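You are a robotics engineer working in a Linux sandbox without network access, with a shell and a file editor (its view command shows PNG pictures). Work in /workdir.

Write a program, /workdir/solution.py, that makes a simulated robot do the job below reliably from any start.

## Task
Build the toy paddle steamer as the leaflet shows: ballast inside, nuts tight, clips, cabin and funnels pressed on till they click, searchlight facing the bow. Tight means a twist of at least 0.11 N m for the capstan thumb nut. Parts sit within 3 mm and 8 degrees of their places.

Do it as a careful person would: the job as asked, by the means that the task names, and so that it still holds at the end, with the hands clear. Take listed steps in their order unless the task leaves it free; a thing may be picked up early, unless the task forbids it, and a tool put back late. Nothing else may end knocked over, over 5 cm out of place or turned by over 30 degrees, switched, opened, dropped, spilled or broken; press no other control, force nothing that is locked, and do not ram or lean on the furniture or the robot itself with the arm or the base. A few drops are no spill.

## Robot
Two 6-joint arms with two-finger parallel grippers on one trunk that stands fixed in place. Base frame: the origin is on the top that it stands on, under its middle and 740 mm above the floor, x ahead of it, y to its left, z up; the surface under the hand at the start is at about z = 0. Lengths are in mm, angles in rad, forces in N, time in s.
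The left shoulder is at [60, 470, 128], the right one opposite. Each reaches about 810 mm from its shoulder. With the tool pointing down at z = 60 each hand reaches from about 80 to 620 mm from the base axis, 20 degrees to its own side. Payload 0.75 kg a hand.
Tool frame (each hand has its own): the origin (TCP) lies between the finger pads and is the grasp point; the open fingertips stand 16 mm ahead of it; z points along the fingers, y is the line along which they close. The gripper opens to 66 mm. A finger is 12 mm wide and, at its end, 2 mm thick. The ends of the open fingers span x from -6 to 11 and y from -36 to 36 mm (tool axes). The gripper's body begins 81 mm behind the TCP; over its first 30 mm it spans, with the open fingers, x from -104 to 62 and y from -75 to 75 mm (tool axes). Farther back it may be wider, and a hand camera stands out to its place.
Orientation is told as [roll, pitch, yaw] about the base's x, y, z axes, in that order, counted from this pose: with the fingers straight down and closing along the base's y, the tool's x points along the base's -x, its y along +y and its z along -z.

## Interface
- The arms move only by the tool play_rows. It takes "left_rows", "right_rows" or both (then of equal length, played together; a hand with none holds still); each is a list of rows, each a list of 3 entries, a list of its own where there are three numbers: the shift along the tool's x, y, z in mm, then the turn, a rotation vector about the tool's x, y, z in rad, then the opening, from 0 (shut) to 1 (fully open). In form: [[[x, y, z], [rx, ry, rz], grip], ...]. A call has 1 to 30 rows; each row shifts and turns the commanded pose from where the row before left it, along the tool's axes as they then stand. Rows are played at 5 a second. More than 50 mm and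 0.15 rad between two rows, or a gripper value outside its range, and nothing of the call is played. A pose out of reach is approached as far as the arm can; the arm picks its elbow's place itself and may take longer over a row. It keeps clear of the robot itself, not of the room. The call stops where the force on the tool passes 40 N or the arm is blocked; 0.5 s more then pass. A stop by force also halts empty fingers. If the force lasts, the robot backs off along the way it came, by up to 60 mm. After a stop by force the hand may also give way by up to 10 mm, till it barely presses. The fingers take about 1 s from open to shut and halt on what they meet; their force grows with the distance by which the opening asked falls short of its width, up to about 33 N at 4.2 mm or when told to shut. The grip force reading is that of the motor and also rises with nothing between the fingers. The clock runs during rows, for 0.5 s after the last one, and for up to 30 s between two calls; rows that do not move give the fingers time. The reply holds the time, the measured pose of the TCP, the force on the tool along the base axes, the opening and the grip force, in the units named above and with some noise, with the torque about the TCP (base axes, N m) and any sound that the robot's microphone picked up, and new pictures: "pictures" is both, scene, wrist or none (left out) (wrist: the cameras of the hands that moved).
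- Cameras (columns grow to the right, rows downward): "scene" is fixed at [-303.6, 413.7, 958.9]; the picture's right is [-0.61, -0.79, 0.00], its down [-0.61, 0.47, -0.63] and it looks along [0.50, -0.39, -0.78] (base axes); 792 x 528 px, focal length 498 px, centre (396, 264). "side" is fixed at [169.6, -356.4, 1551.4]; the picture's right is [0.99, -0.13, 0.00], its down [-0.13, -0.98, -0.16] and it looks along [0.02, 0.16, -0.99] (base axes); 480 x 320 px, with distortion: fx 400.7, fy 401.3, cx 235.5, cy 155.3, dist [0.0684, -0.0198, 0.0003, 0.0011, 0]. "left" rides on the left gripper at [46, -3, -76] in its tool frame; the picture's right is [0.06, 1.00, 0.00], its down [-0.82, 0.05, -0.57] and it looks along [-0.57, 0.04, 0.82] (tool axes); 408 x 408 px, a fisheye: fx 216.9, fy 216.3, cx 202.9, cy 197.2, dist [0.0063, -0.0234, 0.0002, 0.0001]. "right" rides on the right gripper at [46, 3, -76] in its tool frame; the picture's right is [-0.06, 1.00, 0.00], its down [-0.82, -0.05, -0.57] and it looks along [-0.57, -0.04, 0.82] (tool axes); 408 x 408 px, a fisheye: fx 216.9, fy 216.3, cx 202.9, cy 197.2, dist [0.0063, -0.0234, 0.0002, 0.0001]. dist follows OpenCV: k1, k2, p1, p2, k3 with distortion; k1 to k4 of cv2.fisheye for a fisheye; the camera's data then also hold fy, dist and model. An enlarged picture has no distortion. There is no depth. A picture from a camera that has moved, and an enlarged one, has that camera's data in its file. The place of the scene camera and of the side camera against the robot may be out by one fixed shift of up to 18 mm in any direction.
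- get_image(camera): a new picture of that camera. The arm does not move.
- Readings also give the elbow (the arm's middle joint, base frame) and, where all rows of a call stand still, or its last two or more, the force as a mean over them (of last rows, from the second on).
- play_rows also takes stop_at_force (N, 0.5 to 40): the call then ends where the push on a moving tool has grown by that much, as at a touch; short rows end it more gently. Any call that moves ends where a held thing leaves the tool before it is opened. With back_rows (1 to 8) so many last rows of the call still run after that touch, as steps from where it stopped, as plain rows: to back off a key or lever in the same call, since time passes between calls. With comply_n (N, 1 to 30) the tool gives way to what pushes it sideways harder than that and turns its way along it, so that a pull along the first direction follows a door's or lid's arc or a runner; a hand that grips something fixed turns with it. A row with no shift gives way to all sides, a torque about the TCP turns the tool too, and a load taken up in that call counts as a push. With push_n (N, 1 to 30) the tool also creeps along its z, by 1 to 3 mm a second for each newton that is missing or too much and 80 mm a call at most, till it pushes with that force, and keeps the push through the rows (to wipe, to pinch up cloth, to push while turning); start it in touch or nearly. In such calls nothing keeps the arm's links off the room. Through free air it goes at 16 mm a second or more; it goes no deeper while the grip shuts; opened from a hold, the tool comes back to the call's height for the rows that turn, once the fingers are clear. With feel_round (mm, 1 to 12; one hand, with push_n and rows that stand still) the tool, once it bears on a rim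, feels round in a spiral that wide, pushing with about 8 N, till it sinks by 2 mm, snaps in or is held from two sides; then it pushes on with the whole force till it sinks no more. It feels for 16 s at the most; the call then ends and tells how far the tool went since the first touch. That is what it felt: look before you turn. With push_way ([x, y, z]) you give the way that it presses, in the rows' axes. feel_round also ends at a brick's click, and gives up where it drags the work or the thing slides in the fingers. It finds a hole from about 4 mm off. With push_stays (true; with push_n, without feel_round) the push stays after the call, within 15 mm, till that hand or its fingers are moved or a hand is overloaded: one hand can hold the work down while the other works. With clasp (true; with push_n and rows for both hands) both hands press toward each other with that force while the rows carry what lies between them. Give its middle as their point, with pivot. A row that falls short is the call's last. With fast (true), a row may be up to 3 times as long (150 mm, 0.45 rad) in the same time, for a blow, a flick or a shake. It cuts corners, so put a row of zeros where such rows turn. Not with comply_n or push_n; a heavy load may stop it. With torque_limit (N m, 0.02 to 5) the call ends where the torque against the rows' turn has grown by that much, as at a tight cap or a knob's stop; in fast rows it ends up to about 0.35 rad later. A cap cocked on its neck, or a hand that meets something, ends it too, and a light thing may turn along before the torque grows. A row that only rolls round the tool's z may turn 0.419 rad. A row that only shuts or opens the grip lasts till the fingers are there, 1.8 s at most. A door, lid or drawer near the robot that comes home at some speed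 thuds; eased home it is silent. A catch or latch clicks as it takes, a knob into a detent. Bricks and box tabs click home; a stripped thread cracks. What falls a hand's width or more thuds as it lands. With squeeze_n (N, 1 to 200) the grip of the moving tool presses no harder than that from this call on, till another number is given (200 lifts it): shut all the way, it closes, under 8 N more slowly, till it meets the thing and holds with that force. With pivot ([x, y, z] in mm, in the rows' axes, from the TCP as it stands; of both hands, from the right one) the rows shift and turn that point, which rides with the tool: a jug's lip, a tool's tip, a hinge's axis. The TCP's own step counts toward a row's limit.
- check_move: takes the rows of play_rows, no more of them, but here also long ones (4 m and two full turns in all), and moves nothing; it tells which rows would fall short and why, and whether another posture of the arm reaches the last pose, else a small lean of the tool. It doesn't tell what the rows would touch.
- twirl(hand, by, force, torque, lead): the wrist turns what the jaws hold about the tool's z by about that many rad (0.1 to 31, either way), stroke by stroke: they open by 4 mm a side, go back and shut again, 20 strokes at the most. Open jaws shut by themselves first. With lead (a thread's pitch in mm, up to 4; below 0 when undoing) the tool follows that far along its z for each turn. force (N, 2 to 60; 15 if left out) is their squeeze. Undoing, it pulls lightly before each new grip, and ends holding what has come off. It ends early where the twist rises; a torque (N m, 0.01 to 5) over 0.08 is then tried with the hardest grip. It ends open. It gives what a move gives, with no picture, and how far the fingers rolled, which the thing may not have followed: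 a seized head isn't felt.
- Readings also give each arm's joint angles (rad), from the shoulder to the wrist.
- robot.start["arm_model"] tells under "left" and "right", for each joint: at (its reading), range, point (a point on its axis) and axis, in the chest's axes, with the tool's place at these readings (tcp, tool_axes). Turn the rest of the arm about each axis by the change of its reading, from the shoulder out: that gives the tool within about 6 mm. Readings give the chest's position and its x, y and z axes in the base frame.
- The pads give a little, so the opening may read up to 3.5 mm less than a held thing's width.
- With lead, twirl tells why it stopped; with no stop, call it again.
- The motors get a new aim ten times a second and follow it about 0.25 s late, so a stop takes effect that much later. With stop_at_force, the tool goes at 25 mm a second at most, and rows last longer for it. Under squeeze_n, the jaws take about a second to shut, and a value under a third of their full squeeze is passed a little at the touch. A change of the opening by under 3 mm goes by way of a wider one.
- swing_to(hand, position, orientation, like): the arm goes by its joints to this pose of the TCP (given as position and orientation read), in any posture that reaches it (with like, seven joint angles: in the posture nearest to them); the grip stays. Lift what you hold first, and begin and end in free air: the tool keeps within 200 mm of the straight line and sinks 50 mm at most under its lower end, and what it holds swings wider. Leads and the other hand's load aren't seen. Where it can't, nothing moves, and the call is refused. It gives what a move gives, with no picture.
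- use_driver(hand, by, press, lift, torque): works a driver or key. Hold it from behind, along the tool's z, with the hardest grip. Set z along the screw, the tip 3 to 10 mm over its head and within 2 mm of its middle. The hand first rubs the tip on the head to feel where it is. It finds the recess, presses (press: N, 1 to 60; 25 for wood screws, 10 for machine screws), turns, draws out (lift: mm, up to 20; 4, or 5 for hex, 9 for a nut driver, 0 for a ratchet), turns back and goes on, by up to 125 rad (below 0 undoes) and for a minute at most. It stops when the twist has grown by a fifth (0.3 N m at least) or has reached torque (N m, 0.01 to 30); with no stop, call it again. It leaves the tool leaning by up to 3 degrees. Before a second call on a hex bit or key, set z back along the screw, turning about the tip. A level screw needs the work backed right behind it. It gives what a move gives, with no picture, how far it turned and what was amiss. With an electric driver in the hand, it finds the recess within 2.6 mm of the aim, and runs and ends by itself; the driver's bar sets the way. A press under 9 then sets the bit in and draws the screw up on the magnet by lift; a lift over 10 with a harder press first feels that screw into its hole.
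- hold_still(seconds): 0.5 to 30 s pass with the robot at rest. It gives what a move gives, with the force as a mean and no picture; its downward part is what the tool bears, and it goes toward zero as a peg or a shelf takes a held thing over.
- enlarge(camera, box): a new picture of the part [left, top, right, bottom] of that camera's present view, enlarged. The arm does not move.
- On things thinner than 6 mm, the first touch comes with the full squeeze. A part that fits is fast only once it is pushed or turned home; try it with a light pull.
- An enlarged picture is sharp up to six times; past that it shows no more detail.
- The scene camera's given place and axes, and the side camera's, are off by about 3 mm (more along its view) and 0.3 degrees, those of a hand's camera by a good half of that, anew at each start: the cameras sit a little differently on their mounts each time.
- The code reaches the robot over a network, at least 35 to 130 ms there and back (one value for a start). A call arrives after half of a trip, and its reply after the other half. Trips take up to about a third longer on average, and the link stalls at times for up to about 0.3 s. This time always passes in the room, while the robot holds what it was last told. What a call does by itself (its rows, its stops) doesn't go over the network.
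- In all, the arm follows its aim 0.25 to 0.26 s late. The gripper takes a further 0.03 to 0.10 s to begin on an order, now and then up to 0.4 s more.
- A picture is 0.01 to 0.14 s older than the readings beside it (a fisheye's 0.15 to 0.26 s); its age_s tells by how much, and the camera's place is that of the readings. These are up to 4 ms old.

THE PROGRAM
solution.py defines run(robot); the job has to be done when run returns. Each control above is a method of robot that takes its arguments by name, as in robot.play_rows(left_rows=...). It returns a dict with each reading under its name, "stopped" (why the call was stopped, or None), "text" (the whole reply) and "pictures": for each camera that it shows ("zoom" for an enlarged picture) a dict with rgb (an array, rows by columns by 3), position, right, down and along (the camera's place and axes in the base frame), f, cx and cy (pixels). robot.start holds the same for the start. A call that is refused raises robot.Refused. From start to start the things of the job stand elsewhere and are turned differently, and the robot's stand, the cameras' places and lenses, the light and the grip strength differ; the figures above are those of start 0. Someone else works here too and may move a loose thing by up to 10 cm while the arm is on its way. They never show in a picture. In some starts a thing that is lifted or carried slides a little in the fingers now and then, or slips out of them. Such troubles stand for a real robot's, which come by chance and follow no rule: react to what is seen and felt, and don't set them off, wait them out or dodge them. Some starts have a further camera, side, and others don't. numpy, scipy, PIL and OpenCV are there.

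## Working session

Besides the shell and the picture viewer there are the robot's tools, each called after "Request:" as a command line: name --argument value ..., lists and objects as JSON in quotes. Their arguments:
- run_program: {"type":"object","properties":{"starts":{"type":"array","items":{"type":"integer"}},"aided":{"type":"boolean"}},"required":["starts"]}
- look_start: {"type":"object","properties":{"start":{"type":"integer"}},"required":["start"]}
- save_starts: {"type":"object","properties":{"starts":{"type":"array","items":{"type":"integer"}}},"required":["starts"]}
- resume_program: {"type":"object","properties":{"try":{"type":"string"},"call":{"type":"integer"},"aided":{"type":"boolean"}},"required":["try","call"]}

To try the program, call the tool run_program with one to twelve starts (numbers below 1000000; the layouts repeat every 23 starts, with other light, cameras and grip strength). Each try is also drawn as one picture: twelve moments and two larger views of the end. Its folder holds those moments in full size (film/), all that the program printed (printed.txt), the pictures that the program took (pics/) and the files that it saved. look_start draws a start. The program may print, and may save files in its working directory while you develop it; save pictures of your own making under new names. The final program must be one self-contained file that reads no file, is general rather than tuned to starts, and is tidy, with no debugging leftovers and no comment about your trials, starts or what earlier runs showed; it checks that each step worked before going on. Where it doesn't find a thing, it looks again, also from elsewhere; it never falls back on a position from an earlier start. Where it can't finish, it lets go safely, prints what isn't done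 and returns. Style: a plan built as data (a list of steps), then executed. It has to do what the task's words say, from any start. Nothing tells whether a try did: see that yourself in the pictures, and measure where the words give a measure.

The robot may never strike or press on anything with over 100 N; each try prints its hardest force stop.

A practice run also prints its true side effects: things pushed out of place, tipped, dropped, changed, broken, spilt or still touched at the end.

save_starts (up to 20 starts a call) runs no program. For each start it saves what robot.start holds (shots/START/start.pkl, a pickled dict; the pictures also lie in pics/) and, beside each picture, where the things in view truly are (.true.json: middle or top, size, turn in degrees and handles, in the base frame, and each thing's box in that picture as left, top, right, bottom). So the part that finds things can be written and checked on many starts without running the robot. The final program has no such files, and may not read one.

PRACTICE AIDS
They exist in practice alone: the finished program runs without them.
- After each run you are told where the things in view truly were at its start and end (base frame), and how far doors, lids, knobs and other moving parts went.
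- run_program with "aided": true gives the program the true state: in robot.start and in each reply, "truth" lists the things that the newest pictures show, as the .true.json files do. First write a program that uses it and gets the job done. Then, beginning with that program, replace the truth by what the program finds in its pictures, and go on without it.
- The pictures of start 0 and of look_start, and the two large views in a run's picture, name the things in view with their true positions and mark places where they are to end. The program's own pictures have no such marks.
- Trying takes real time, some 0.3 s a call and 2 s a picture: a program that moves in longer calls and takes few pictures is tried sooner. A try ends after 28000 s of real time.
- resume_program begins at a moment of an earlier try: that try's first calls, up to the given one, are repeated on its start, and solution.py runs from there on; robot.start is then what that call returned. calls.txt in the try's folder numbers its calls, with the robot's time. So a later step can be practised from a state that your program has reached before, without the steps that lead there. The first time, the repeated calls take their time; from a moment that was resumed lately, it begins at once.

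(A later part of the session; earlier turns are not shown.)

```bash
cd /workdir; cat src/b_models.py
```

```text
# ---------------------------------------------------------------- the kit (mm; z up from the foot, x to the bow)

def boat_outline(stern, shoulder, bow, half):
    a = np.linspace(-PI / 2, PI / 2, 21)
    return np.r_[np.c_[shoulder + (bow - shoulder) * np.cos(a), half * np.sin(a)], [[stern, half], [stern, -half]]]


def peg(colour, radius, low, high, x=0.0, y=0.0, n=24):
    return lathe(colour, [(radius, low), (radius, high), (0, high)], x, y, n=n)


def tube(colour, outer, inner, low, high, x=0.0, y=0.0, n=24):
    return lathe(colour, [(outer, low), (outer, high), (inner, high), (inner, low), (outer, low)], x, y, n=n)


def hull_mesh():
    outlines = boat_outline(-95.2, 79.5, 170, 55.1), boat_outline(-95.2, 78, 162, 52), rounded(134, 74, 4, 15.1)
    top, keel, well = spoked(outlines, [15.0, 0.0])
    hull = Mesh(loft("blue", (top, 40), (well, 40)),
                *[decal("blue", rectangle(74.8, 15.6, -132.6, y), at(z=31.3)) for y in (-47, 47)],
                *[block("blue", 5.4, 13.6, 31.3, 42.6, -135.5 + x, y) for x in (-7.4, 7.4) for y in (-47, 47)],
                *[peg("steel", 2.9, 40, 57.6, x, n=12) for x in (-68.2, 98.3)],
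                vague=[*[block("blue", 74.8, 15.6, 0, 31.3, -132.6, y) for y in (-47, 47)],
                       loft("blue", (keel, 0), (top, 32), (top, 40)), loft("blue", (well, 40), (well, 7), (well * 0, 7))])
    walls = [(-95, -52, -55, 55), (-52, 82, 37, 55), (-52, 82, -55, -37), (82, 125, -55, 55), (125, 150, -47, 47), (150, 170, -34, 34)]
    hull.boxes = np.r_[hull.boxes[:-2], [[(x0, y0, 0), (x1, y1, 40)] for x0, x1, y0, y1 in walls], [[(-52, -37, 0), (82, 37, 7)]]]
    return hull


def deck_mesh():
    outline = boat_outline(-127, 42.5, 127, 52.2)
    return Mesh(loft("tan", (outline, 4), (outline * 0, 4)), block("tan", 100, 46.5, 4, 15, -28.8),
                *[peg("tan", 5.5, 4, 15.8, -109, y) for y in (-35, 35)], tube("tan", 10, 6.6, 4, 21, 107),
                *[decal("any", circle(3.4, 16, x), at(z=4)) for x in (-107.2, 59.2)],
                vague=[loft("tan", (outline * 0, 0), (outline, 0), (outline, 4))], rounding=0.4)


def windows(count, pitch, length, height, z, half_width, yaw):
    wall = at(yaw=yaw) @ pose((0, half_width, z), rot([-PI / 2, 0, 0]))
    return [decal("glass", rectangle(length, height, (k - (count - 1) / 2) * pitch), wall) for k in range(count)]


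def cabin_mesh():
    return Mesh(block("white", 107.7, 54.7, 0, 34), block("white", 29.5, 29.5, 34, 42, -28),
                *[peg("white", 5.5, 34, 46, 36, y) for y in (-17, 17)],
                *[w for yaw in (0, PI) for w in windows(6, 16.85, 11.2, 13.5, 20.5, 27.35, yaw)], rounding=1.2)


def wheel_mesh():
    axle = pose((0, 0, 29), rot([-PI / 2, 0, 0]))
    rims = [lathe("red", [(22, y), (29, y), (29, y + 3), (22, y + 3), (22, y)], place=axle, n=32) for y in (-23, 20)]
    return Mesh(*rims, *[lathe(colour, [(0, -y), (r, -y), (r, y), (0, y)], place=axle)
                         for colour, r, y in (("red", 7, 37), ("steel", 4, 54))],
                vague=[lathe("red", [(0, -22), (27, -22), (27, 22), (0, 22)], place=axle)])


def crown_mesh():
    star = np.tile([1, 0.918, 0.88, 0.918], 8)[:, None] * circle(1, 32)
    return Mesh(loft("yellow", (circle(10.3, 32), 0), (circle(10.3, 32), 8.2), (12.8 * star, 13), (10.5 * star, 13),
                     (circle(6.6, 32), 9), (circle(6.6, 32), 0), (circle(10.3, 32), 0)))


def searchlight_mesh():
    lamp = lathe(["yellow"] * 5 + ["lens"], [(0, -10.5), (4.6, -10.5), (8.6, -5.3), (8.6, 8.2), (9.6, 8.2), (9.6, 10.6), (0, 10.6)],
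                 place=pose((0, 0, 21), rot([0, PI / 2, 0])))
    return Mesh(lathe("yellow", [(0, 0), (10.5, 0), (10.5, 13.4), (0, 13.4)]), lamp)


def tray_mesh(*holders):
    levels = [(302, 272, 8, 0), (302, 272, 8, 9), (292, 262, 4, 9), (292, 262, 4, 4)]
    tray = Mesh(loft("grey", *[(rounded(*size), z) for *size, z in levels], (rounded(0, 0, 0), 4)), *holders, rounding=1.5)
    rims = [[(x - a, y - b, 0), (x + a, y + b, 10)]
            for x, y, a, b in ((148, 0, 3, 136), (-148, 0, 3, 136), (0, 133, 151, 3), (0, -133, 151, 3))]
    tray.boxes = np.r_[tray.boxes[1:], rims, [[(-150, -135, 0), (150, 135, 4)]]]
    return tray


def leaflet_mesh():
    lean = pose(axes=rot([0, -60 * DEG, 0]))
    sheet = Mesh(decal("white", rectangle(305, 426, 152.5), lean))
    steps = np.linspace(0, 305, 13)[:, None] * lean[[0, 2], 0]
    sheet.boxes = np.array([[(x, -215, 0), (250, 215, z)] for x, z in zip(steps[:-1, 0], steps[1:, 1])])
    return sheet


def finger_mesh(side):
    levels = [(-32, 26, 3, 34, -80), (-29, 30, 3, 26, -50), (-24, 28, 3, 25, -40), (-22, 21.5, 2, 23, -37),
              (-2, 10.3, -1, 2.5, 17), (4, 4, 0, 0, 17)]
    return Mesh(loft("black", *[(rectangle(x1 - x0, y1 - y0, (x0 + x1) / 2, side * (y0 + y1) / 2), z)
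                                for x0, x1, y0, y1, z in levels]))


def fingertip_mesh(side):
    """The outline of a fingertip as the hand's camera sees it."""
    corners = np.array([(14.68, 21.76, -20), (8.94, -0.18, 16.74), (-1.2, -0.27, 16.74), (-14.21, 3.35, -20)])
    corners = corners[::side] * [1, side, 1]
    hub = np.tile(corners.mean(axis=0), (4, 1))
    tip = Mesh(loft("black", (corners[:, :2], corners[:, 2]), (hub[:, :2], hub[:, 2])))
    tip.sharp &= tip.source < 3
    return tip


TORUS = np.arange(13) * PI / 6 - PI / 2
SQUARE = [rectangle(36, 36), rectangle(30, 30)]
MESHES = {
    "hull": hull_mesh(),
    "deck": deck_mesh(),
    "cabin": cabin_mesh(),
    "paddle wheel": wheel_mesh(),
    "crown": crown_mesh(),
    "searchlight": searchlight_mesh(),
    "ballast": Mesh(block(["steel", "any", "steel"], 80, 30, 0, 16), rounding=1.5),
    "clip": Mesh(block("yellow", 28, 16, 12.4, 16), *[block("yellow", 3.2, 16, 0, 12.4, x) for x in (-12.4, 12.4)],
                 rounding=0.6),
    "life ring": Mesh(lathe("orange or white", np.c_[10.2 + 3.8 * np.cos(TORUS), 3.8 + 3.8 * np.sin(TORUS)], n=32)),
    "nut": Mesh(lathe("black", [(0, 0), (8.7, 0), (8.7, 15), (12, 15), (12, 25), (6, 26.5), (0, 27)])),
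    "funnel": Mesh(lathe(["black", "black", "red", "black", "black", "black", "black"],
                         [(0, 0), (9, 0), (9, 46), (9, 56), (9, 66), (5.8, 66), (5.8, 75), (0, 75)])),
    "wheelhouse": Mesh(loft("white", (SQUARE[0], 0), (SQUARE[0], 28), (SQUARE[1], 28), (SQUARE[1], 0), (SQUARE[0], 0)),
                       *[w for k in range(4) for w in windows(2, 15.5, 11, 11, 17, 18, k * PI / 2)], rounding=0.8),
    "roof": Mesh(block("red", 29, 29, 0, 6), block("red", 44, 44, 6, 11), peg("red", 7, 11, 21), rounding=1.2),
    "mast": Mesh(lathe("brown", [(0, 0), (6, 0), (6, 50), (4, 50), (4, 82), (2.5, 82), (2.5, 104), (0, 104)])),
    "basket": Mesh(lathe("green", [(4.5, 0), (13, 0), (13, 14), (11.2, 14), (11.2, 3.3), (4.5, 3.3), (4.5, 0)], n=32)),
    "pennant": Mesh(tube("red", 6, 3, 0, 17.6), prism("red", np.array([[-5.8, 2.4], [-5.8, 16.5], [-29, 9.7]]), -0.6, 0.6,
                                                       place=pose(axes=rot([PI / 2, 0, 0])))),
    "hull tray": tray_mesh(*[block("grey", 40, 3, 4, 9, -62, y) for y in (60, 101)],
                           *[peg("grey", 2.5, 4, 12, -60, y, n=12) for y in (-18, -88)]),
    "fittings tray": tray_mesh(*[peg("grey", r, 4, z, x, y, n=16) for x, y, r, z in (
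        (-35, 96, 8.5, 16), (-35, 32, 8.5, 16), (-35, -32, 7, 14), (-35, -96, 4, 14), (-105, -96, 2.5, 18),
        (-105, 96, 9, 11), (-105, 32, 9, 11), (35, -96, 10, 17))]),
    "leaflet": leaflet_mesh(),
}
POLE = Mesh(peg("black", 54, 0, 100, n=12), block("black", 170, 180, 630, 770, -115),
            lathe("black", [(28, 0), (28, 660), (0, 660)], place=pose((0, 0, 50), rot([0, -15 * DEG, 0])), n=12))
LINKS = [Mesh(peg("black", 115, -128, -100, n=12), peg("black", 85, -100, 50, n=12)), Mesh(block("black", 125, 125, -30, 330, -25)),
         Mesh(block("black", 95, 115, -30, 340)), Mesh(block("black", 190, 165, -230, -72, -18), block("black", 70, 140, -72, 20))]
FINGERS = finger_mesh(1), finger_mesh(-1)
FINGERTIPS = fingertip_mesh(1), fingertip_mesh(-1)
FINGER_LENGTH = 16.7


class Kind:
    """How a kind of thing is told and gripped.

    order is that of its symmetry about z (0 if round). The jaws close over its width, along its y turned by
    each of the yaws; they touch it at the height and at x, that deep behind the fingertips.
    """

    def __init__(self, paint, order, width=0.0, height=0.0, deep=5.0, yaws=(0, 180), x=0.0, count=1, perch=0.0):
        self.paint, self.order, self.count, self.perch = paint, order, count, perch
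        self.width, self.height, self.deep, self.yaws, self.x = width, height, deep, np.array(yaws) * DEG, x


ANY, SQUARELY = range(0, 360, 15), (0, 90, 180, 270)
KINDS = {
    "hull": Kind("blue", 1),
    "leaflet": Kind("white", 1),
    "hull tray": Kind("grey", 1),
    "fittings tray": Kind("grey", 1),
    "deck": Kind("tan", 1, 46.5, 10.5, 4.5, x=-10),
    "cabin": Kind("white", 1, 54.7, 24, 8),
    "paddle wheel": Kind("red", 2, 46, 52, 8),
    "funnel": Kind("red", 0, 18, 50, 8, ANY, count=2),
    "wheelhouse": Kind("white", 4, 36, 21, 6, SQUARELY),
    "roof": Kind("red", 4, 44, 9, 4.5, SQUARELY),
    "ballast": Kind("steel", 2, 30, 11, 6),
    "mast": Kind("brown", 0, 12, 42, 7, ANY),
    "searchlight": Kind("yellow", 1, 21, 10, 5, SQUARELY),
    "clip": Kind("yellow", 2, 28, 11, 5, (90, 270), count=2),
    "crown": Kind("yellow", 8, 25, 11, 6, range(0, 360, 45), count=2),
    "nut": Kind("black", 0, 24, 20, 7, ANY, count=2),
    "basket": Kind("green", 0, 26, 9, 5, ANY),
    "life ring": Kind("orange", 0, 28, 3.8, 3.8, ANY, count=2, perch=7.0),
    "pennant": Kind("red", 1, 12, 12, 5),
}
PARTS = [name for name, kind in KINDS.items() if kind.width]
```

```bash
cd /workdir; cat src/c_vision.py
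```

```text
# ---------------------------------------------------------------- pictures and model fitting

TABLE = np.stack(np.meshgrid(np.arange(0.0, 730, 5), np.arange(-700.0, 701, 5), [0.0], indexing="ij"), axis=-1)[:, :, 0]
PAINTS = {   # ranges of View.colours, counted from the table's wood
    "wood": [(-0.5, 0.3), (-0.04, 0.07), (-0.12, 0.06)],
    "tan": [(-0.3, 0.45), (-0.09, 0.05), (-0.22, 0.06)],
    "grey": [(-0.6, 0.15), (-0.19, -0.09), (0.17, 0.33)],
    "white": [(-0.45, 1.0), (-0.18, -0.05), (0.12, 0.32)],
    "steel": [(-0.9, 0.7), (-0.19, 0.0), (0.06, 0.32)],
    "lens": [(-0.5, 1.0), (-0.2, 0.0), (-0.15, 0.32)],
    "glass": [(-0.5, 0.6), (-0.5, -0.18), (0.25, 0.6)],
    "black": [(-4.0, -0.42), (-0.22, 0.03), (-0.02, 0.4)],
    "any": [(-4.0, 0.3), (-0.5, 0.2), (-0.4, 0.7)],
    "blue": [(-2.0, 0.4), (-1.0, -0.2), (0.36, 1.2)],
    "red": [(-2.0, 0.2), (0.28, 2.0), (-0.15, 0.4)],
    "orange": [(-0.8, 0.4), (0.18, 0.7), (-1.2, -0.14)],
    "brown": [(-1.3, -0.3), (0.07, 0.4), (-0.4, 0.06)],
    "yellow": [(-1.2, 0.4), (-0.1, 0.16), (-2.5, -0.3)],
    "green": [(-2.0, 0.1), (-1.5, -0.25), (-0.6, 0.05)],
}


class View:
    """A picture, its lens, and the camera's pose T."""

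    def __init__(self, picture, wood=None):
        self.rgb, self.wood = np.asarray(picture["rgb"])[..., :3], wood
        axes = np.array([picture["right"], picture["down"], picture["along"]], float).T
        self.T = pose(picture["position"], Rotation.from_matrix(axes).as_matrix())
        self.focal = np.array([picture["f"], picture.get("fy", picture["f"])])
        self.centre = np.array([picture["cx"], picture["cy"]]) - 0.5
        self.model = picture.get("model")
        self.dist = picture.get("dist")
        self.size = np.array(self.rgb.shape[1::-1])
        self.cache = {}

    def lens(self, X):
        """Pixels of points given in the camera's frame."""
        if self.model == "fisheye":
            r = np.hypot(X[..., 0], X[..., 1]) + 1e-9
            angle = np.minimum(np.arctan2(r, X[..., 2]), 1.5)
            bent = angle * (1 + sum(k * angle ** (2 * i + 2) for i, k in enumerate(self.dist)))
            flat = X[..., :2] * (bent / r)[..., None]
        else:
            flat = X[..., :2] / np.maximum(X[..., 2:], 1e-3)
            if self.model:
                r2 = np.minimum(np.sum(flat ** 2, axis=-1, keepdims=True), 1.0)
                flat = flat * (1 + self.dist[0] * r2 + self.dist[1] * r2 ** 2)
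        return flat * self.focal + self.centre

    def project(self, points):
        return self.lens(apply(inv(self.T), points))

    def rays(self, pixels):
        pixels = np.asarray(pixels, float)
        flat = (pixels - self.centre) / self.focal
        for _ in range(6):
            if self.model == "fisheye":
                angle = norm(flat)[..., None]
                X = np.concatenate([unit(flat) * np.sin(angle), np.cos(angle)], axis=-1)
            else:
                X = np.concatenate([flat, np.ones_like(flat[..., :1])], axis=-1)
            flat = flat + (pixels - self.lens(X)) / self.focal
        return unit(X) @ self.T[:3, :3].T

    def on_level(self, pixels, z):
        rays = self.rays(pixels)
        return self.T[:3, 3] + rays * ((z - self.T[2, 3]) / np.minimum(rays[..., 2:], -1e-3))

    def shows(self, pixels, margin=3):
        inside = np.all((pixels >= margin) & (pixels <= self.size - 1 - margin), axis=-1)
        return inside & (norm((pixels - self.centre) / self.focal) < 1.0) if self.model == "fisheye" else inside

    def scale(self, point):
        """Pixels per mm at a point."""
        X = apply(inv(self.T), point)
        return self.focal[0] / max(norm(X) if self.model == "fisheye" else X[2], 1.0)

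    def box(self, points, margin):
        """The part of this picture to enlarge so as to see some points, with a margin in mm."""
        pixels = self.project(points)
        low, high = pixels.min(axis=0), pixels.max(axis=0)
        share = np.max((high - low + 2 * margin * self.scale(np.mean(points, axis=0))) / self.size)
        half = np.clip(share, 1 / 6, 1) * self.size / 2
        middle = np.clip((low + high) / 2, half, self.size - half)
        return [int(round(v)) for v in np.r_[middle - half, middle + half]]

    def crop(self, point, radius):
        """The part of this view within a radius (mm) of a point."""
        middle, half = self.project(point), 1.15 * radius * self.scale(point) + 4
        low = np.clip(middle - half, 0, self.size - 16).astype(int)
        high = np.clip(middle + half, low + 16, self.size).astype(int)
        part = copy.copy(self)
        part.rgb, part.centre, part.size, part.cache = self.rgb[low[1]:high[1], low[0]:high[0]], self.centre - low, high - low, {}
        return part

    def shrunk(self, factor):
        if factor < 1.2:
            return self
        small = copy.copy(self)
        small.size, small.cache = np.maximum(np.round(self.size / factor).astype(int), 8), {}
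        small.rgb = cv2.resize(self.rgb, tuple(small.size.tolist()), interpolation=cv2.INTER_AREA)
        ratio = small.size / self.size
        small.focal, small.centre = self.focal * ratio, (self.centre + 0.5) * ratio - 0.5
        return small

    def mixed(self, name, floor, mixture):
        if name not in self.cache:
            logs = np.log(cv2.GaussianBlur(self.rgb.astype(np.float32), (0, 0), 0.7) + floor)
            self.cache[name] = logs @ np.array(mixture, np.float32)
        return self.cache[name]

    @property
    def tones(self):
        """Log brightness and two colour contrasts for edges; colour weighs more, since shadows have none."""
        return self.mixed("tones", 25, [[0.33, 1.2, -0.6], [0.34, -1.2, -0.6], [0.33, 0, 1.2]])

    @property
    def colours(self):
        """Log brightness, log red over green, log blue over green."""
        return self.mixed("colours", 4, [[0.33, 1, 0], [0.34, -1, -1], [0.33, 0, 1]])

    def paint(self, name):
        """How well each pixel fits a paint, or either of two, from 0 to 1."""
        if " or " in name:
            return np.maximum(*map(self.paint, name.split(" or ")))
        if name not in self.cache:
            low, high = np.float32(np.transpose(PAINTS[name]) + self.wood)
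            off = np.maximum(np.maximum(low - self.colours, self.colours - high), 0)
            self.cache[name] = np.exp(-(off ** 2) @ np.float32([50, 500, 250]))
        return self.cache[name]

    def balance(self):
        """Take the table's wood, the warmest of what is bright there, as the colour reference of this camera."""
        small = self.shrunk(self.size[0] / 400)
        points = TABLE.reshape(-1, 3)[::7]
        pixels = small.project(points[norm(points - self.T[:3, 3]) < 2 * self.T[2, 3]])
        colours = sample(small.colours, pixels[small.shows(pixels)])
        colours = colours[colours[:, 0] > np.percentile(colours[:, 0], 90) - 0.55]
        warmth = colours[:, 1] - colours[:, 2]
        self.wood = np.median(colours[warmth > np.percentile(warmth, 92) - 0.12], axis=0)
        return self.wood


def sample(image, pixels):
    count = pixels.size // 2
    rows = np.resize(pixels.astype(np.float32), (count // 256 + 1, 256, 2))
    values = cv2.remap(image, rows[..., 0], rows[..., 1], cv2.INTER_LINEAR, borderMode=cv2.BORDER_REPLICATE)
    return values.reshape((-1,) + image.shape[2:])[:count].reshape(pixels.shape[:-1] + image.shape[2:])


class Outline:
    """Points on the edges of posed bodies that a view can see, with their pixels and normals."""

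    def __init__(self, view, bodies, screens=(), count=350):
        eye = view.T[:3, 3]
        start, run, piece, dent, rounding = [], [], [], [], []
        for mesh, T in bodies:
            sight = apply(inv(T), eye) - mesh.start
            left, right = np.sum(sight * mesh.left, axis=1) > 0, np.sum(sight * mesh.right, axis=1) > 0
            drawn = np.flatnonzero((left != right) | (mesh.sharp & left))
            start.append(apply(T, mesh.start[drawn]))
            run.append(mesh.run[drawn] @ T[:3, :3].T)
            piece.append(drawn)
            core = mesh.core[drawn]
            flank = unit(np.cross(sight[drawn], mesh.run[drawn]))
            flank *= -np.sign(np.sum(flank * core, axis=1))[:, None]
            dent.append((core + np.where((left != right)[drawn, None], flank, -unit(core))) @ T[:3, :3].T)
            rounding.append(np.full((len(drawn), 1), mesh.rounding))
        start, run, piece, dent, rounding = (np.concatenate(v) for v in (start, run, piece, dent, rounding))
        a, b = view.project(start), view.project(start + run)
        length = norm(b - a) * (view.shows(a, -20) & view.shows(b, -20))
        total = np.r_[0, np.cumsum(length)]
        self.spacing = max(total[-1] / count, 2.0)
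        marks = np.arange(self.spacing / 2, total[-1], self.spacing)
        i = np.searchsorted(total, marks) - 1
        part = (marks - total[i]) / length[i]
        points = start[i] + run[i] * part[:, None]
        rounded = points + dent[i] * rounding[i]
        pixels = view.project(rounded)
        seen = view.shows(pixels)
        for mesh, T in list(screens) + list(bodies):
            back = inv(T)
            seen[seen] = ~mesh.hides(apply(back, eye), apply(back, points[seen]))
        self.points, self.pixels = rounded[seen], pixels[seen]
        self.piece, self.part, self.dent = piece[i][seen], part[seen], dent[i][seen]
        self.along = unit(b - a)[i][seen]
        self.normals = self.along[:, ::-1] * [1, -1]

    def sides(self):
        """Which of eight ways each point faces, away from the middle."""
        outward = self.normals * np.sign(np.sum(self.normals * (self.pixels - self.pixels.mean(axis=0)), axis=1))[:, None]
        return np.round(np.arctan2(outward[:, 1], outward[:, 0]) * 4 / PI).astype(int) % 8

    def contrasts(self, view, reach):
        """Offsets along each normal, and strengths, of the picture's strongest edges there."""
        steps = np.arange(-reach - 2, reach + 3)
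        line = self.pixels[:, None] + self.normals[:, None] * steps[None, :, None]
        tones = sum(sample(view.tones, line + self.along[:, None] * k) for k in (-1.5, 0, 1.5)) / 3
        slope = norm(tones[:, 2:] - tones[:, :-2])
        before, here, after = slope[:, :-2], slope[:, 1:-1], slope[:, 2:]
        peak = here * ((here >= before) & (here > after))
        offset = steps[2:-2] + 0.5 * (before - after) / np.minimum(before - 2 * here + after, -1e-6)
        best = np.argsort(-peak, axis=1)[:, :4]
        return np.take_along_axis(offset, best, 1), np.take_along_axis(peak, best, 1)


def edge_weight(strength):
    return strength ** 2 / (strength ** 2 + 0.07 ** 2)


def pull(offsets, strengths, moved, blur):
    """Softly match each outline point to its edges: where it is drawn to, and how firmly."""
    like = edge_weight(strengths) * np.sqrt(strengths / (strengths.max(axis=1, keepdims=True) + 1e-9))
    like = like * np.exp(-0.5 * np.minimum(((offsets - moved[:, None]) / blur) ** 2, 60))
    total = like.sum(axis=1)
    return np.sum(like * offsets, axis=1) / (total + 1e-12), total / (total + 0.25)


def motion_rows(view, outline, origin):
    """How far each outline point moves along its normal per step of its body about the origin."""
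    grad = np.stack([np.sum((view.project(outline.points + 0.01 * e) - outline.pixels) * outline.normals, axis=1)
                     for e in np.eye(3)], axis=1) / 0.01
    return np.c_[grad, np.cross(outline.points - origin, grad)]


def firmness(xy, z, tilt, yaw):
    """Information matrix for these standard deviations (mm and degrees)."""
    return np.diag(1 / np.array([xy, xy, z, tilt * DEG, tilt * DEG, yaw * DEG]) ** 2)


def firmness_in(frame, origin, spreads):
    """Information about a body's origin, from standard deviations (mm and degrees) in another frame."""
    A = np.kron(np.eye(2), frame[:3, :3].T)
    A[:3, 3:] = frame[:3, :3].T @ np.cross(np.eye(3), frame[:3, 3] - origin).T
    A /= (np.array(spreads) * [1, 1, 1, DEG, DEG, DEG])[:, None]
    return A.T @ A


class Fit:
    """A body's pose T from the edges in some views, with its information.

    support is the share of the outline that the pictures bear out; all_round weighs each of its sides alike.
    """

    def __init__(self, views, bodies, T, belief, prior=None, screens=(), reach=(3.0, 1.5, 0.8), count=350):
        prior = T if prior is None else prior
        self.support, self.all_round, self.seen, self.information = 0.0, 0.0, 0, np.zeros((6, 6))
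        for width in reach:
            parts, sides = [], []
            for view in views:
                outline = Outline(view, [(mesh, T @ local) for mesh, local in bodies], screens, count)
                if len(outline.points) >= 8:
                    scale = view.scale(outline.points[np.argmin(norm(outline.points - view.T[:3, 3]))])
                    pixels = int(np.clip(np.ceil(width * scale), 3, 30))
                    parts.append((motion_rows(view, outline, T[:3, 3]), *outline.contrasts(view, pixels), pixels,
                                  np.hypot(0.35, 0.15 * scale), min(outline.spacing / 12, 1.0)))
                    sides.append(outline.sides())
            if not parts:
                break
            step, away = np.zeros(6), gap(T, prior)
            for share in (0.5, 0.4, 0.3, 0.25, 0.2, 0.2):
                H, g, matches = np.zeros((6, 6)), np.zeros(6), []
                for J, offsets, strengths, pixels, noise, worth in parts:
                    aim, weight = pull(offsets, strengths, J @ step, max(share * pixels, 2 * noise))
                    matches.append(weight)
                    weight = weight * worth / noise ** 2
                    H += J.T @ (J * weight[:, None])
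                    g += J.T @ (weight * aim)
                step = np.linalg.solve(H + belief, g + belief @ away)
            T = nudged(T, step)
            matches = np.concatenate(matches)
            self.support, self.seen, self.information = float(matches.mean() / 0.8), len(matches), H
            sides = np.concatenate(sides)
            shares = [matches[sides == side] for side in range(8)]
            self.all_round = float(np.mean([share.mean() for share in shares if len(share) > 0.02 * len(sides)]) / 0.8)
        self.T = T


def alone(mesh):
    return [(mesh, np.eye(4))]


def edge_maps(view):
    """Edge strength in eight directions."""
    if "edges" not in view.cache:
        gx, gy = (cv2.Sobel(view.tones, cv2.CV_32F, *order) / 4 for order in ((1, 0), (0, 1)))
        xx, xy, yy = (np.sum(a * b, axis=2) for a, b in ((gx, gx), (gx, gy), (gy, gy)))
        view.cache["edges"] = maps = []
        for c, s in np.float32(circle(1, 16)[:8]):
            facing = np.maximum(c * c * xx + 2 * c * s * xy + s * s * yy, 0)
            maps.append(cv2.GaussianBlur(edge_weight(np.sqrt(facing)) * (facing / (xx + yy + 1e-9)) ** 3, (0, 0), 0.7))
    return view.cache["edges"]


def facing_spots(view, mesh, T, count):
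    """Points on a body's faces that are turned to the camera, with their paints."""
    sight = unit(apply(inv(T), view.T[:3, 3]) - mesh.spots)
    chosen = np.flatnonzero(np.sum(sight * mesh.spot_normals, axis=1) > np.linspace(0, 7, len(sight)) % 1)[:count]
    return apply(T, mesh.spots[chosen]), mesh.spot_paint[chosen]


def in_sight(view, points, screens):
    seen = view.shows(view.project(points), 1)
    for mesh, T in screens:
        back = inv(T)
        seen[seen] = ~mesh.hides(apply(back, view.T[:3, 3]), apply(back, points[seen]))
    return seen


def paint_match(view, mesh, T, screens=()):
    """How well the picture shows the body's paints, and which share of the body is in sight."""
    points, paints = facing_spots(view, mesh, T, 80)
    seen = in_sight(view, points, screens)
    if not seen.any():
        return 0.0, 0.0
    pixels, paints = view.project(points[seen]), paints[seen]
    total = sum(sample(view.paint(name), pixels[paints == name]).sum() for name in set(paints))
    return float(total / len(pixels)), float(seen.mean())


def spill(view, mesh, T, paint):
    """How much of the picture just outside the body has this paint too."""
    pixels = view.project(apply(T, mesh.points))
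    ways = circle(1, 32)
    halo = pixels[np.argmax(pixels @ ways.T, axis=0)] + ways * 3 * view.scale(T[:3, 3])
    return float(sample(view.paint(paint), (halo + np.roll(halo, 1, axis=0)) / 2).mean())


def slide(view, mesh, poses, radius, peaks=1, rivals=1):
    """Slide poses level by up to radius (mm). For each peak of edge and paint match, the best (score, pose)."""
    middle, grain = apply(poses[0], mesh.middle), max(mesh.radius / 25, 0.8)
    view = view.crop(middle, radius + mesh.radius).shrunk(grain * view.scale(middle))
    r = int(min(radius * view.scale(middle), 100)) + 1
    maps = dict(enumerate(edge_maps(view)), **{name: view.paint(name) for name in set(mesh.spot_paint)})
    maps = {key: np.pad(image, 2 * r) for key, image in maps.items()}

    def mean_shifted(keys, pixels):
        inside = view.shows(pixels, -r)
        cells = np.round(pixels[inside]).astype(int) + r
        return sum((maps[key][v:v + 2 * r + 1, u:u + 2 * r + 1] for key, (u, v) in zip(keys[inside], cells)),
                   np.zeros((2 * r + 1, 2 * r + 1), np.float32)) / max(len(cells), 0.6 * len(pixels), 8)

    wide = copy.copy(view)
    wide.centre, wide.size = view.centre + r, view.size + 2 * r
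    scores = []
    for T in poses:
        outline = Outline(wide, [(mesh, T)], count=120)
        bins = np.round(np.arctan2(outline.normals[:, 1], outline.normals[:, 0]) * 8 / PI).astype(int) % 8
        points, paints = facing_spots(view, mesh, T, 40)
        scores.append(mean_shifted(bins, outline.pixels - r) * (0.2 + 0.8 * mean_shifted(paints, view.project(points))))
    scores, found = np.array(scores), []
    near = int(0.5 * mesh.radius * view.scale(middle)) + 1
    for _ in range(peaks):
        v, u = np.unravel_index(np.argmax(scores.max(axis=0)), scores.shape[1:])
        low = np.maximum([v - near, u - near], 0)
        patch, rank = scores[:, low[0]:v + near + 1, low[1]:u + near + 1], []
        best = patch.max(axis=(1, 2))
        tops = np.flatnonzero((best >= np.roll(best, 1)) & (best >= np.roll(best, -1)))
        for k in tops[np.argsort(-best[tops])][:rivals]:
            moved = (low + np.unravel_index(np.argmax(patch[k]), patch[k].shape))[::-1] - r
            centre = apply(poses[k], mesh.middle)
            shift = view.on_level(view.project(centre) + moved, centre[2]) - centre
            rank.append((float(best[k]), pose(poses[k][:3, 3] + shift, poses[k][:3, :3])))
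        found.append(rank)
        patch[:] = 0
    return found
```

```bash
cd /workdir; cat src/f_bench.py; cat src/e_search.py
```

```text
# ---------------------------------------------------------------- what is where, and the ways round it

POSTS = np.array([(0, 0, 52, 45), (0, 0, 42, 100), (-15, 0, 24, 500),      # the robot's own: x, y, radius, top
                  (60, 470, 112, 25), (60, 470, 75, 190), (60, -470, 112, 25), (60, -470, 75, 190)], float)
ALCOVE = np.array([[-420.0, -312.0], [375.0, 988.0]])   # the table's corners, between walls, from the fittings tray
SHELF_HEIGHT = 640.0
SURE = 0.68
LEANS = np.array([0, 10, -10, 20, -20, 30, -30, 40, -40, 50, -50]) * DEG


def distance_to(cells):
    """How far each cell of the table is from the nearest of these, in mm."""
    return 5 * np.minimum(cv2.distanceTransform((~cells).astype(np.uint8), cv2.DIST_L2, 3), 200)


def on_map(values, points):
    """A map of the table, read at some points."""
    return sample(values.astype(np.float32), (points[..., 1::-1] - TABLE[0, 0, 1::-1]) / 5)


def hand_balls(opening):
    """Balls (x, y, z, radius in the tool's frame) that cover the hand."""
    sections = [(16.7, -1.5, 9, 0, 1, 0), (9, -4.5, 10.5, 0.7, 5, 0.3), (0, -8, 12, 1.5, 10, 1), (-10, -11, 13, 3, 15, 2),
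                (-23, -15, 15, 5, 21, 3), (-38, -22, 25, 6, 24, 4), (-55, -28, 28, 7, 28, 6)]
    fingers = [(x, side * (opening / 2 + y), z, r) for z, x0, x1, y0, y1, r in sections
               for x in np.linspace(x0, x1, 3 if z > -20 else 4) for y in (y0, y1) for side in (1, -1)]
    body = [(x, y, -89, 14) for x in np.linspace(-27, 54, 5) for y in np.linspace(-67, 67, 8)]
    bump = [(x, y, -97, 16) for x in (-50, -72, -94) for y in (-18, 0, 18)]
    return np.array(fingers + body + bump + [(52, 0, -84, 22), (0, 0, -135, 50), (0, 0, -200, 45)])


def grasp_pose(name, yaw, lean):
    """The tool's pose in the frame of a part that it holds."""
    kind = KINDS[name]
    pad = 0.0 if name == "nut" else 3.0
    return at(kind.x, 0, kind.height, yaw) @ pose(axes=rot([0, lean, 0]) @ DOWNWARD) @ at(-pad, 0, kind.deep - FINGER_LENGTH)


def roomy_opening(name):
    return min(KINDS[name].width + (8 if name == "ballast" else 11), FULL_OPENING)


def variants(name):
    """Turns about z that leave a part as it is."""
    order = 24 if name == "crown" else KINDS[name].order or 24
    return np.array([at(yaw=k * 2 * PI / order) for k in range(order)])


class Bench:
    """The things on the table, and which of its cells have been seen bare."""

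    def __init__(self):
        self.things, self.walls = [], np.array([[-100.0, -570.0], [670.0, 570.0]])
        self.bare = np.zeros(TABLE.shape[:2], bool)
        self.clutter = np.full(TABLE.shape[:2], 999.0, np.float32)

    def named(self, name):
        return [thing for thing in self.things if thing.name == name]

    def loose(self):
        return [thing for thing in self.things if thing.name in PARTS and thing.place is None]

    def screens(self, without=()):
        return [thing.screen for thing in self.things if thing not in without and thing.score >= 0.5]

    def wanted(self):
        return [name for name in PARTS if sum(thing.score >= SURE for thing in self.named(name)) < KINDS[name].count]

    def likeliest(self, name):
        """The loose parts of a kind, without the rivals that are left over."""
        ranked = sorted(self.named(name), key=lambda thing: (thing.place is None, -thing.score))
        return [thing for thing in ranked[:KINDS[name].count] if thing.place is None]

    def search(self, view, screens=(), region=None, names=None):
        """Look for the parts that are missing or in doubt, large ones first; the likeliest and one rival are kept."""
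        names = self.wanted() if names is None else names
        for group in (PARTS[:4], PARTS[4:]):
            sure = [thing for thing in self.things if thing.score >= SURE]
            found = [thing for name in group if name in names for thing in hunt(view, name, sure, screens, region)
                     if self.to_posts(thing.middle) > 0 and self.to_walls(thing.middle) > 20]
            doubtful = [thing for thing in self.things if thing.score < SURE]
            self.things = sure
            for thing in sorted(found + doubtful, key=lambda thing: -thing.score):
                kin = self.named(thing.name)
                needed = len(kin) < KINDS[thing.name].count
                rival = len(kin) == KINDS[thing.name].count and thing.score > max(0.55, min(other.score for other in kin) - 0.15)
                if thing.score > 0.4 and (needed or rival) and not any(
                        thing.overlaps(other) for other in self.things if not other.name.endswith("tray")):
                    self.things.append(thing)

    def mark_bare(self, view, screens=()):
        on_tray = np.zeros(self.bare.shape, bool)
        for tray in self.named("hull tray") + self.named("fittings tray"):
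            on_tray |= np.all(np.abs(apply(inv(tray.T), TABLE)[..., :2]) < (156, 141), axis=-1)
        small = view.shrunk(view.size[0] / 800)
        pixels = small.project(TABLE)
        wood, grey = (sample(small.paint(name), pixels) > 0.3 for name in ("wood", "grey"))
        bare = (wood | (grey & on_tray & (sample(small.paint("black"), pixels) < 0.9))) & small.shows(pixels)
        bare &= norm(TABLE - view.T[:3, 3]) < 2 * view.T[2, 3]
        bare[bare] = in_sight(view, TABLE[bare], screens)
        self.bare |= bare

    def unexplained(self, margin, least):
        """Patches, at least so many cells wide, that were neither seen bare nor lie at a known thing."""
        cells = ~self.bare & (self.clearance(TABLE + UP * 12, trays=False, clutter=False, doubts=False) > margin)
        return cv2.morphologyEx(cells.astype(np.uint8), cv2.MORPH_OPEN, np.ones((least, least))) > 0

    def mark_clutter(self):
        """Whatever else stands at the back of the table is taken to be tall."""
        self.clutter = distance_to(self.unexplained(25, 6) & (TABLE[..., 0] > self.walls[1, 0] - 125))

    def to_walls(self, points):
        return np.minimum((self.walls[1] - points[..., :2]).min(axis=-1), points[..., 1] - self.walls[0, 1])

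    @staticmethod
    def to_posts(points):
        return np.min([np.maximum(norm(points[..., :2] - (x, y)) - radius, points[..., 2] - top) for x, y, radius, top in POSTS], axis=0)

    def elbow_room(self, arm, q):
        return self.to_walls(arm.chain.elbow_corners(q)).min(axis=-1) - 32

    def clearance(self, points, without=(), trays=True, clutter=True, doubts=True):
        """The distance from points to the nearest thing, post or wall; exact up to 60 mm."""
        flat = points.reshape(-1, 3)
        room = np.min([self.to_walls(flat), self.to_posts(flat), SHELF_HEIGHT - flat[:, 2]], axis=0)
        if clutter:
            room = np.minimum(room, np.maximum(on_map(self.clutter, flat) - 5, flat[:, 2] - 170))
        for thing in self.things:
            if thing in without or (thing.name.endswith("tray") and not trays) or (thing.score < SURE and not doubts):
                continue
            local = apply(inv(thing.T), flat)
            low, high = thing.mesh.boxes[:, 0].min(axis=0), thing.mesh.boxes[:, 1].max(axis=0)
            near = np.flatnonzero(norm(np.maximum(np.maximum(low - local, local - high), 0)) < np.minimum(room, 60))
            room[near] = np.minimum(room[near], thing.distance(flat[near]))
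        return room.reshape(points.shape[:-1])

    def margins(self, tools, balls, without=()):
        """For each tool pose, the room that each ball has."""
        points = balls[:, :3] @ np.swapaxes(tools[..., :3, :3], -1, -2) + tools[..., None, :3, 3]
        return np.minimum(self.clearance(points, without), points[..., 2] + 2) - balls[:, 3]

    def costs(self, arm, tools, opening, rise, without=()):
        """How awkward it is to come down onto each tool pose: near the joints' limits, or near things."""
        tools = np.array(tools)
        flat = tools.reshape(-1, 4, 4)
        stages = np.repeat(flat[:, None], 3, axis=1)
        stages[..., 2, 3] += [0, min(rise, 25), rise]
        q = arm.chain.solve(stages)
        room = np.minimum(arm.chain.room(q), np.nan_to_num(self.elbow_room(arm, q)) / 150).min(axis=1)
        cost = np.where(room > 0.03, (np.maximum(0.3 - room, 0) / 0.15) ** 2, np.inf)
        fit = np.flatnonzero(np.isfinite(cost))
        if len(fit):
            balls = hand_balls(opening)
            margin = self.margins(stages[fit, :2], balls, without).min(axis=1)
            wanted = 3 + 0.7 * np.minimum(balls[:, 3], 10)
            cost[fit] += np.sum(0.4 * np.clip(1 - margin / wanted, 0, 1) ** 2 + 3 * np.maximum(-margin, 0), axis=1)
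            cost[fit] += 0.03 * q[fit, 0, 5] ** 2
        return cost.reshape(tools.shape[:-2])

    def grasp_costs(self, arm, name, T, rise, without=(), leans=LEANS):
        """Costs by lean and yaw of holding a part at pose T."""
        grasps = np.array([[grasp_pose(name, yaw, lean) for yaw in KINDS[name].yaws] for lean in leans])
        return self.costs(arm, T @ grasps, roomy_opening(name), rise, without) + (leans[:, None] / (20 * DEG)) ** 2

    def route(self, arm, goal, load=None):
        """Joint angles from here to the goal, as low as leaves room for the hand and what it carries."""
        balls = hand_balls(FULL_OPENING)[::2]
        balls = balls if load is None else np.r_[balls, load]
        start, best = arm.q, None
        ends = self.margins(arm.chain.forward(np.array([start, goal])), balls).min(axis=1)
        for swing_in, height, pull_in in itertools.product((0, 1), (0, 150, 190, 230, 270, 310, 350), (1.0, 0.8, 1.4)):
            corners = [raised(arm.chain, q, height, pull_in) for q in (start, goal)]
            inward = [q + (np.clip(q[0], *sorted(-np.sign(arm.chain.shoulder[1]) * np.array([0.35, 1.0]))) - q[0]) * np.eye(6)[0]
                      for q in corners]
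            corners = [start, corners[0], *inward * swing_in, corners[1], goal]
            legs = [steps(arm.chain, a, b) for a, b in zip(corners, corners[1:])]
            path = np.concatenate([steps(arm.chain, a, b, 0.5) for a, b in zip(corners, corners[1:])])
            tools = arm.chain.forward(path)
            away = norm(tools[:, None, :2, 3] - arm.chain.forward(np.array([start, goal]))[:, :2, 3])
            lowest = (tools[:, 2:3, :3] @ balls[:, :3].T)[:, 0].min(axis=1) + tools[:, 2, 3]
            needed = np.minimum(np.min(ends - 4 + 0.5 * away, axis=1), 25)
            spare = min(np.min(self.margins(tools, balls).min(axis=1) - needed),
                        np.min(lowest - np.minimum(1.2 * away.min(axis=1), 100)),
                        3 * (self.elbow_room(arm, path).min() - min(self.elbow_room(arm, np.array([start, goal])).min() - 2, 10)))
            if best is None or spare > best[0]:
                best = spare, np.concatenate([np.r_[leg, leg[-1:]] for leg, a in zip(legs, corners) if norm(leg[-1] - a) > 1e-6] or legs)
            if spare >= 0:
                break
        if best[0] < 0: log("route", spare=best[0], start=start, goal=goal, side=arm.side)  # dev
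        if best[0] < -20:
            raise Trouble("there is no clear way for the arm")
        return best[1]

    def viewpoints(self, arm, point, distance, leans=(0, 15, -15, 30, -30, 45, -45)):
        """Joint angles from which the hand's camera sees a point beyond the fingertips, and their leans."""
        turns = [(yaw, lean * DEG) for lean in leans for yaw in np.arange(16) * PI / 8]
        stand_off = at(*(-arm.mount[:3, 3] - distance * unit(np.array([-0.08, 0, 1]))))
        tools = np.array([at(*point, yaw) @ pose(axes=rot([0, lean, 0]) @ DOWNWARD) @ stand_off for yaw, lean in turns])
        q = arm.chain.solve(tools)
        fit = np.flatnonzero((arm.chain.room(q) > 0.08) & (self.elbow_room(arm, q) > 15))
        fit = fit[self.margins(tools[fit], hand_balls(FULL_OPENING)).min(axis=1) > 30] if len(fit) else fit
        return q[fit], np.abs(turns)[fit, 1]

    def relay_spots(self, thing, arms):
        """Bare places that these arms reach, the best first; for each, the poses in which the thing has room there."""
        floor = np.minimum(self.side_room(TABLE, thing), distance_to(self.unexplained(10, 4)))
        grid, order = TABLE[16:110:2, ::2].reshape(-1, 3), KINDS[thing.name].order
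        yaws = np.arange(0, 360 / order, 30) * DEG if order in (1, 2, 4) else np.zeros(1)
        rim = thing.mesh.points[np.argmax(thing.mesh.points[:, :2] @ circle(1, 16).T, axis=0)]
        footprint = np.r_[rim, (rim + np.roll(rim, 1, axis=0)) / 2, thing.mesh.spots[:50]]
        room = np.array([on_map(floor, grid[:, None] + apply(at(yaw=yaw), footprint)).min(axis=1) for yaw in yaws])
        reach = np.array([norm(grid[:, :2] - arm.chain.shoulder[:2]) for arm in arms])
        worth = np.minimum(room.max(axis=0), 45) - 0.4 * np.maximum(reach.max(axis=0) - 490, 0) - 0.4 * np.maximum(260 - reach.min(axis=0), 0)
        worth = worth - 0.01 * norm(grid - thing.T[:3, 3]) - 1000 * (room.max(axis=0) < 6)
        for _ in range(6):
            best = np.argmax(worth)
            if worth[best] > -100:
                yield [at(*grid[best, :2], floor_level(grid[best], self.things), yaw) for yaw in yaws[room[:, best] >= 6]]
            worth[norm(grid - grid[best]) < 45] = -1000

    def side_room(self, points, without):
        """The level distance from points on a floor to whatever stands on it."""
        room = np.minimum(self.to_walls(points) - 40, self.to_posts(points))
        for thing in self.things:
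            boxes = thing.mesh.boxes[thing.mesh.boxes[:, 1, 2] > 5] if thing.name.endswith("tray") else thing.mesh.boxes
            local = apply(inv(thing.T), points)[..., None, :2]
            if thing is not without:
                room = np.minimum(room, norm(np.maximum(np.maximum(boxes[:, 0, :2] - local, local - boxes[:, 1, :2]), 0)).min(axis=-1))
        return room


def raised(chain, q, height, pull_in):
    """The posture with the tool lifted to a height, and its reach scaled as asked or as far as needed."""
    T = chain.forward(q)
    if T[2, 3] >= height and pull_in == 1:
        return q
    out = (T[:3, 3] - chain.shoulder) * [1, 1, 0]
    for share in np.arange(np.clip(pull_in, min(280 / norm(out), 1), max(400 / norm(out), 1)), 0.5, -0.04):
        lift = chain.solve(pose(T[:3, 3] - (1 - share) * out + max(height - T[2, 3], 0) * UP, T[:3, :3]), q)
        if chain.room(lift) > min(chain.room(q), 0.1) - 0.03:
            return lift
    return q - [0, 0.3, 0, 0, 0, 0]


def steps(chain, a, b, share=1.0):
    """Joint angles from a to b, without a, no farther apart than a share of the longest row."""
    tools = chain.forward(np.linspace(a, b, 9))
    length = max(norm(np.diff(tools[:, :3, 3], axis=0)).max() / 44, norm(np.diff(tools[:, :3, :3], axis=0).reshape(8, 9)).max() / 0.195)
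    return np.linspace(a, b, int(8 * length / share) + 2)[1:]


# ---------------------------------------------------------------- finding things in pictures

class Thing:
    """Something on the table at pose T. A fitted part also has its place in the boat's frame."""

    def __init__(self, name, T, score=1.0):
        self.name, self.mesh, self.T, self.score = name, MESHES[name], T, score
        self.place = None

    @property
    def body(self):
        return self.mesh, self.T

    @property
    def screen(self):
        """The body as it hides others; a tray is sunk a little, lest its floor hide what stands on it."""
        return self.mesh, lifted(self.T, -3.5 if self.name.endswith("tray") else 0)

    @property
    def middle(self):
        return apply(self.T, self.mesh.middle)

    def distance(self, points):
        """From points to the boxes round this thing; below 0 inside."""
        local = apply(inv(self.T), points)[..., None, :]
        out = np.maximum(self.mesh.boxes[:, 0] - local, local - self.mesh.boxes[:, 1])
        return (norm(np.maximum(out, 0)) + np.minimum(out.max(axis=-1), 0)).min(axis=-1)

    def overlaps(self, other):
        return any(np.mean(a.distance(apply(b.T, b.mesh.spots[:60])) < -1.5) > 0.15 for a, b in ((self, other), (other, self)))


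def floor_level(point, things):
    """The height of the tray, or of the part of the boat, that is under a point."""
    levels = [0.0]
    for thing in things:
        local, (low, high) = apply(inv(thing.T), point), np.swapaxes(thing.mesh.boxes, 0, 1)
        if thing.name.endswith("tray") and np.all(np.abs(local[:2]) < (151, 136)):
            levels.append(4.0)
        elif thing.place is not None:
            under = np.all((low[:, :2] < local[:2]) & (local[:2] < high[:, :2]), axis=1) & (high[:, 2] < local[2] + 8)
            levels.extend(thing.T[2, 3] + high[under, 2])
    return max(levels)


def turnings(name):
    """Upright attitudes of a kind of thing that look different."""
    order = KINDS[name].order
    if name in ("leaflet", "hull tray", "fittings tray"):
        return [at(yaw=a * DEG) for a in range(-20, 21, 5)]
    return [at(yaw=a * DEG) for a in np.arange(0, 360 / order, 7.5)] if order else [at()]


def places_to_try(view, name, things, screens, region):
    """Points at the height of the thing's middle round which the picture shows its paint."""
    kind, mesh = KINDS[name], MESHES[name]
    grid = TABLE.reshape(-1, 3) + mesh.middle[2] * UP
    if region is not None:
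        grid = grid[norm(grid[:, :2] - region[0][:2]) < region[1]]
    grid = grid[view.shows(view.project(grid), 0)]
    if not len(grid):
        return grid
    small = view.cache.setdefault("small", view.shrunk(np.median([view.scale(p) for p in grid[::97]]) / 0.7))
    pixels, scale = small.project(grid), small.scale(np.median(grid, axis=0))
    paint = small.paint(kind.paint)
    if kind.paint == "black":
        size = 2 * int(22 * scale) + 1
        paint = paint - cv2.morphologyEx(paint, cv2.MORPH_OPEN, np.ones((size, size)))
    if kind.paint == "tan":
        size = 2 * int(90 * scale) + 1
        paint = paint * np.minimum(3 * cv2.blur(small.paint("grey"), (size, size)), 1)
    size = 2 * int(np.ptp(mesh.points, axis=0).min() / 4 * scale) + 1
    grid = grid[sample(cv2.blur(paint, (size, size)), pixels) > 0.4]
    if kind.paint in ("white", "steel"):
        size = 2 * int(mesh.radius / 2 * scale) + 1
        grid = grid[sample(cv2.blur(sum(edge_maps(small)), (size, size)), small.project(grid)) > 0.12]
    return grid[in_sight(view, grid, screens)]


def judge(view, name, T, screens, floor, belief=firmness(8, 2, 1.5, 8)):
    """Fit a guess to the picture; the thing's score tells how well edges and paint agree."""
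    mesh = MESHES[name]
    middle, grain = apply(T, mesh.middle), max(mesh.radius / 25, 0.8)
    part = view.crop(middle, mesh.radius + 4 * grain).shrunk(view.scale(middle) * grain / 2.5)
    fit = Fit([part], alone(mesh), T, belief, screens=screens, reach=(2.5 * grain, grain), count=200)
    paint, share = paint_match(part, mesh, fit.T, screens)
    if KINDS[name].paint in ("red", "yellow", "black"):
        paint *= 1 - 0.7 * spill(part, mesh, fit.T, KINDS[name].paint)
    if name == "ballast":
        paint *= min(0.3 + spill(part, mesh, fit.T, "wood or grey" if floor else "wood"), 1.0)
    return Thing(name, fit.T, min(fit.support, fit.all_round, 1.0) * paint * min(share / 0.6, 1.0))


def hunt(view, name, things, screens=(), region=None, attitudes=None):
    """Likely poses of a kind of thing in a view, apart from the things that are known."""
    mesh, found = MESHES[name], []
    screens = list(screens) + [thing.screen for thing in things]
    seeds = places_to_try(view, name, things, screens, region)
    while len(seeds):
        reach = max(0.09 * norm(seeds[0] - view.T[:3, 3]), mesh.radius)
        near = seeds[norm(seeds - seeds[0]) < 1.6 * reach]
        middle = (near.min(axis=0) + near.max(axis=0)) / 2
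        radius = np.abs(near - middle).max() + 0.3 * mesh.radius + 4
        seeds = seeds[norm(seeds - seeds[0]) >= 1.6 * reach]
        poses = []
        for A in attitudes or turnings(name):
            points = apply(A, mesh.points)
            foot = np.r_[apply(A, mesh.middle)[:2], points[:, 2].min()]
            poses.append(at(*middle[:2], floor_level(middle, things) + KINDS[name].perch) @ at(*-foot) @ A)
        for rank in slide(view, mesh, poses, radius, peaks=2 if radius > mesh.radius else 1, rivals=3):
            tried = [judge(view, name, T, screens, floor_level(T[:3, 3], things))
                     for score, T in rank if score > max(0.1, 0.7 * rank[0][0])]
            found += sorted(tried, key=lambda thing: -thing.score)[:1]
    kept = []
    for thing in sorted(found, key=lambda thing: -thing.score):
        if not any(norm(thing.middle - other.middle) < mesh.radius for other in kept) \
                and not any(thing.overlaps(other) for other in things if not other.name.endswith("tray")):
            kept.append(thing)
    return kept
```

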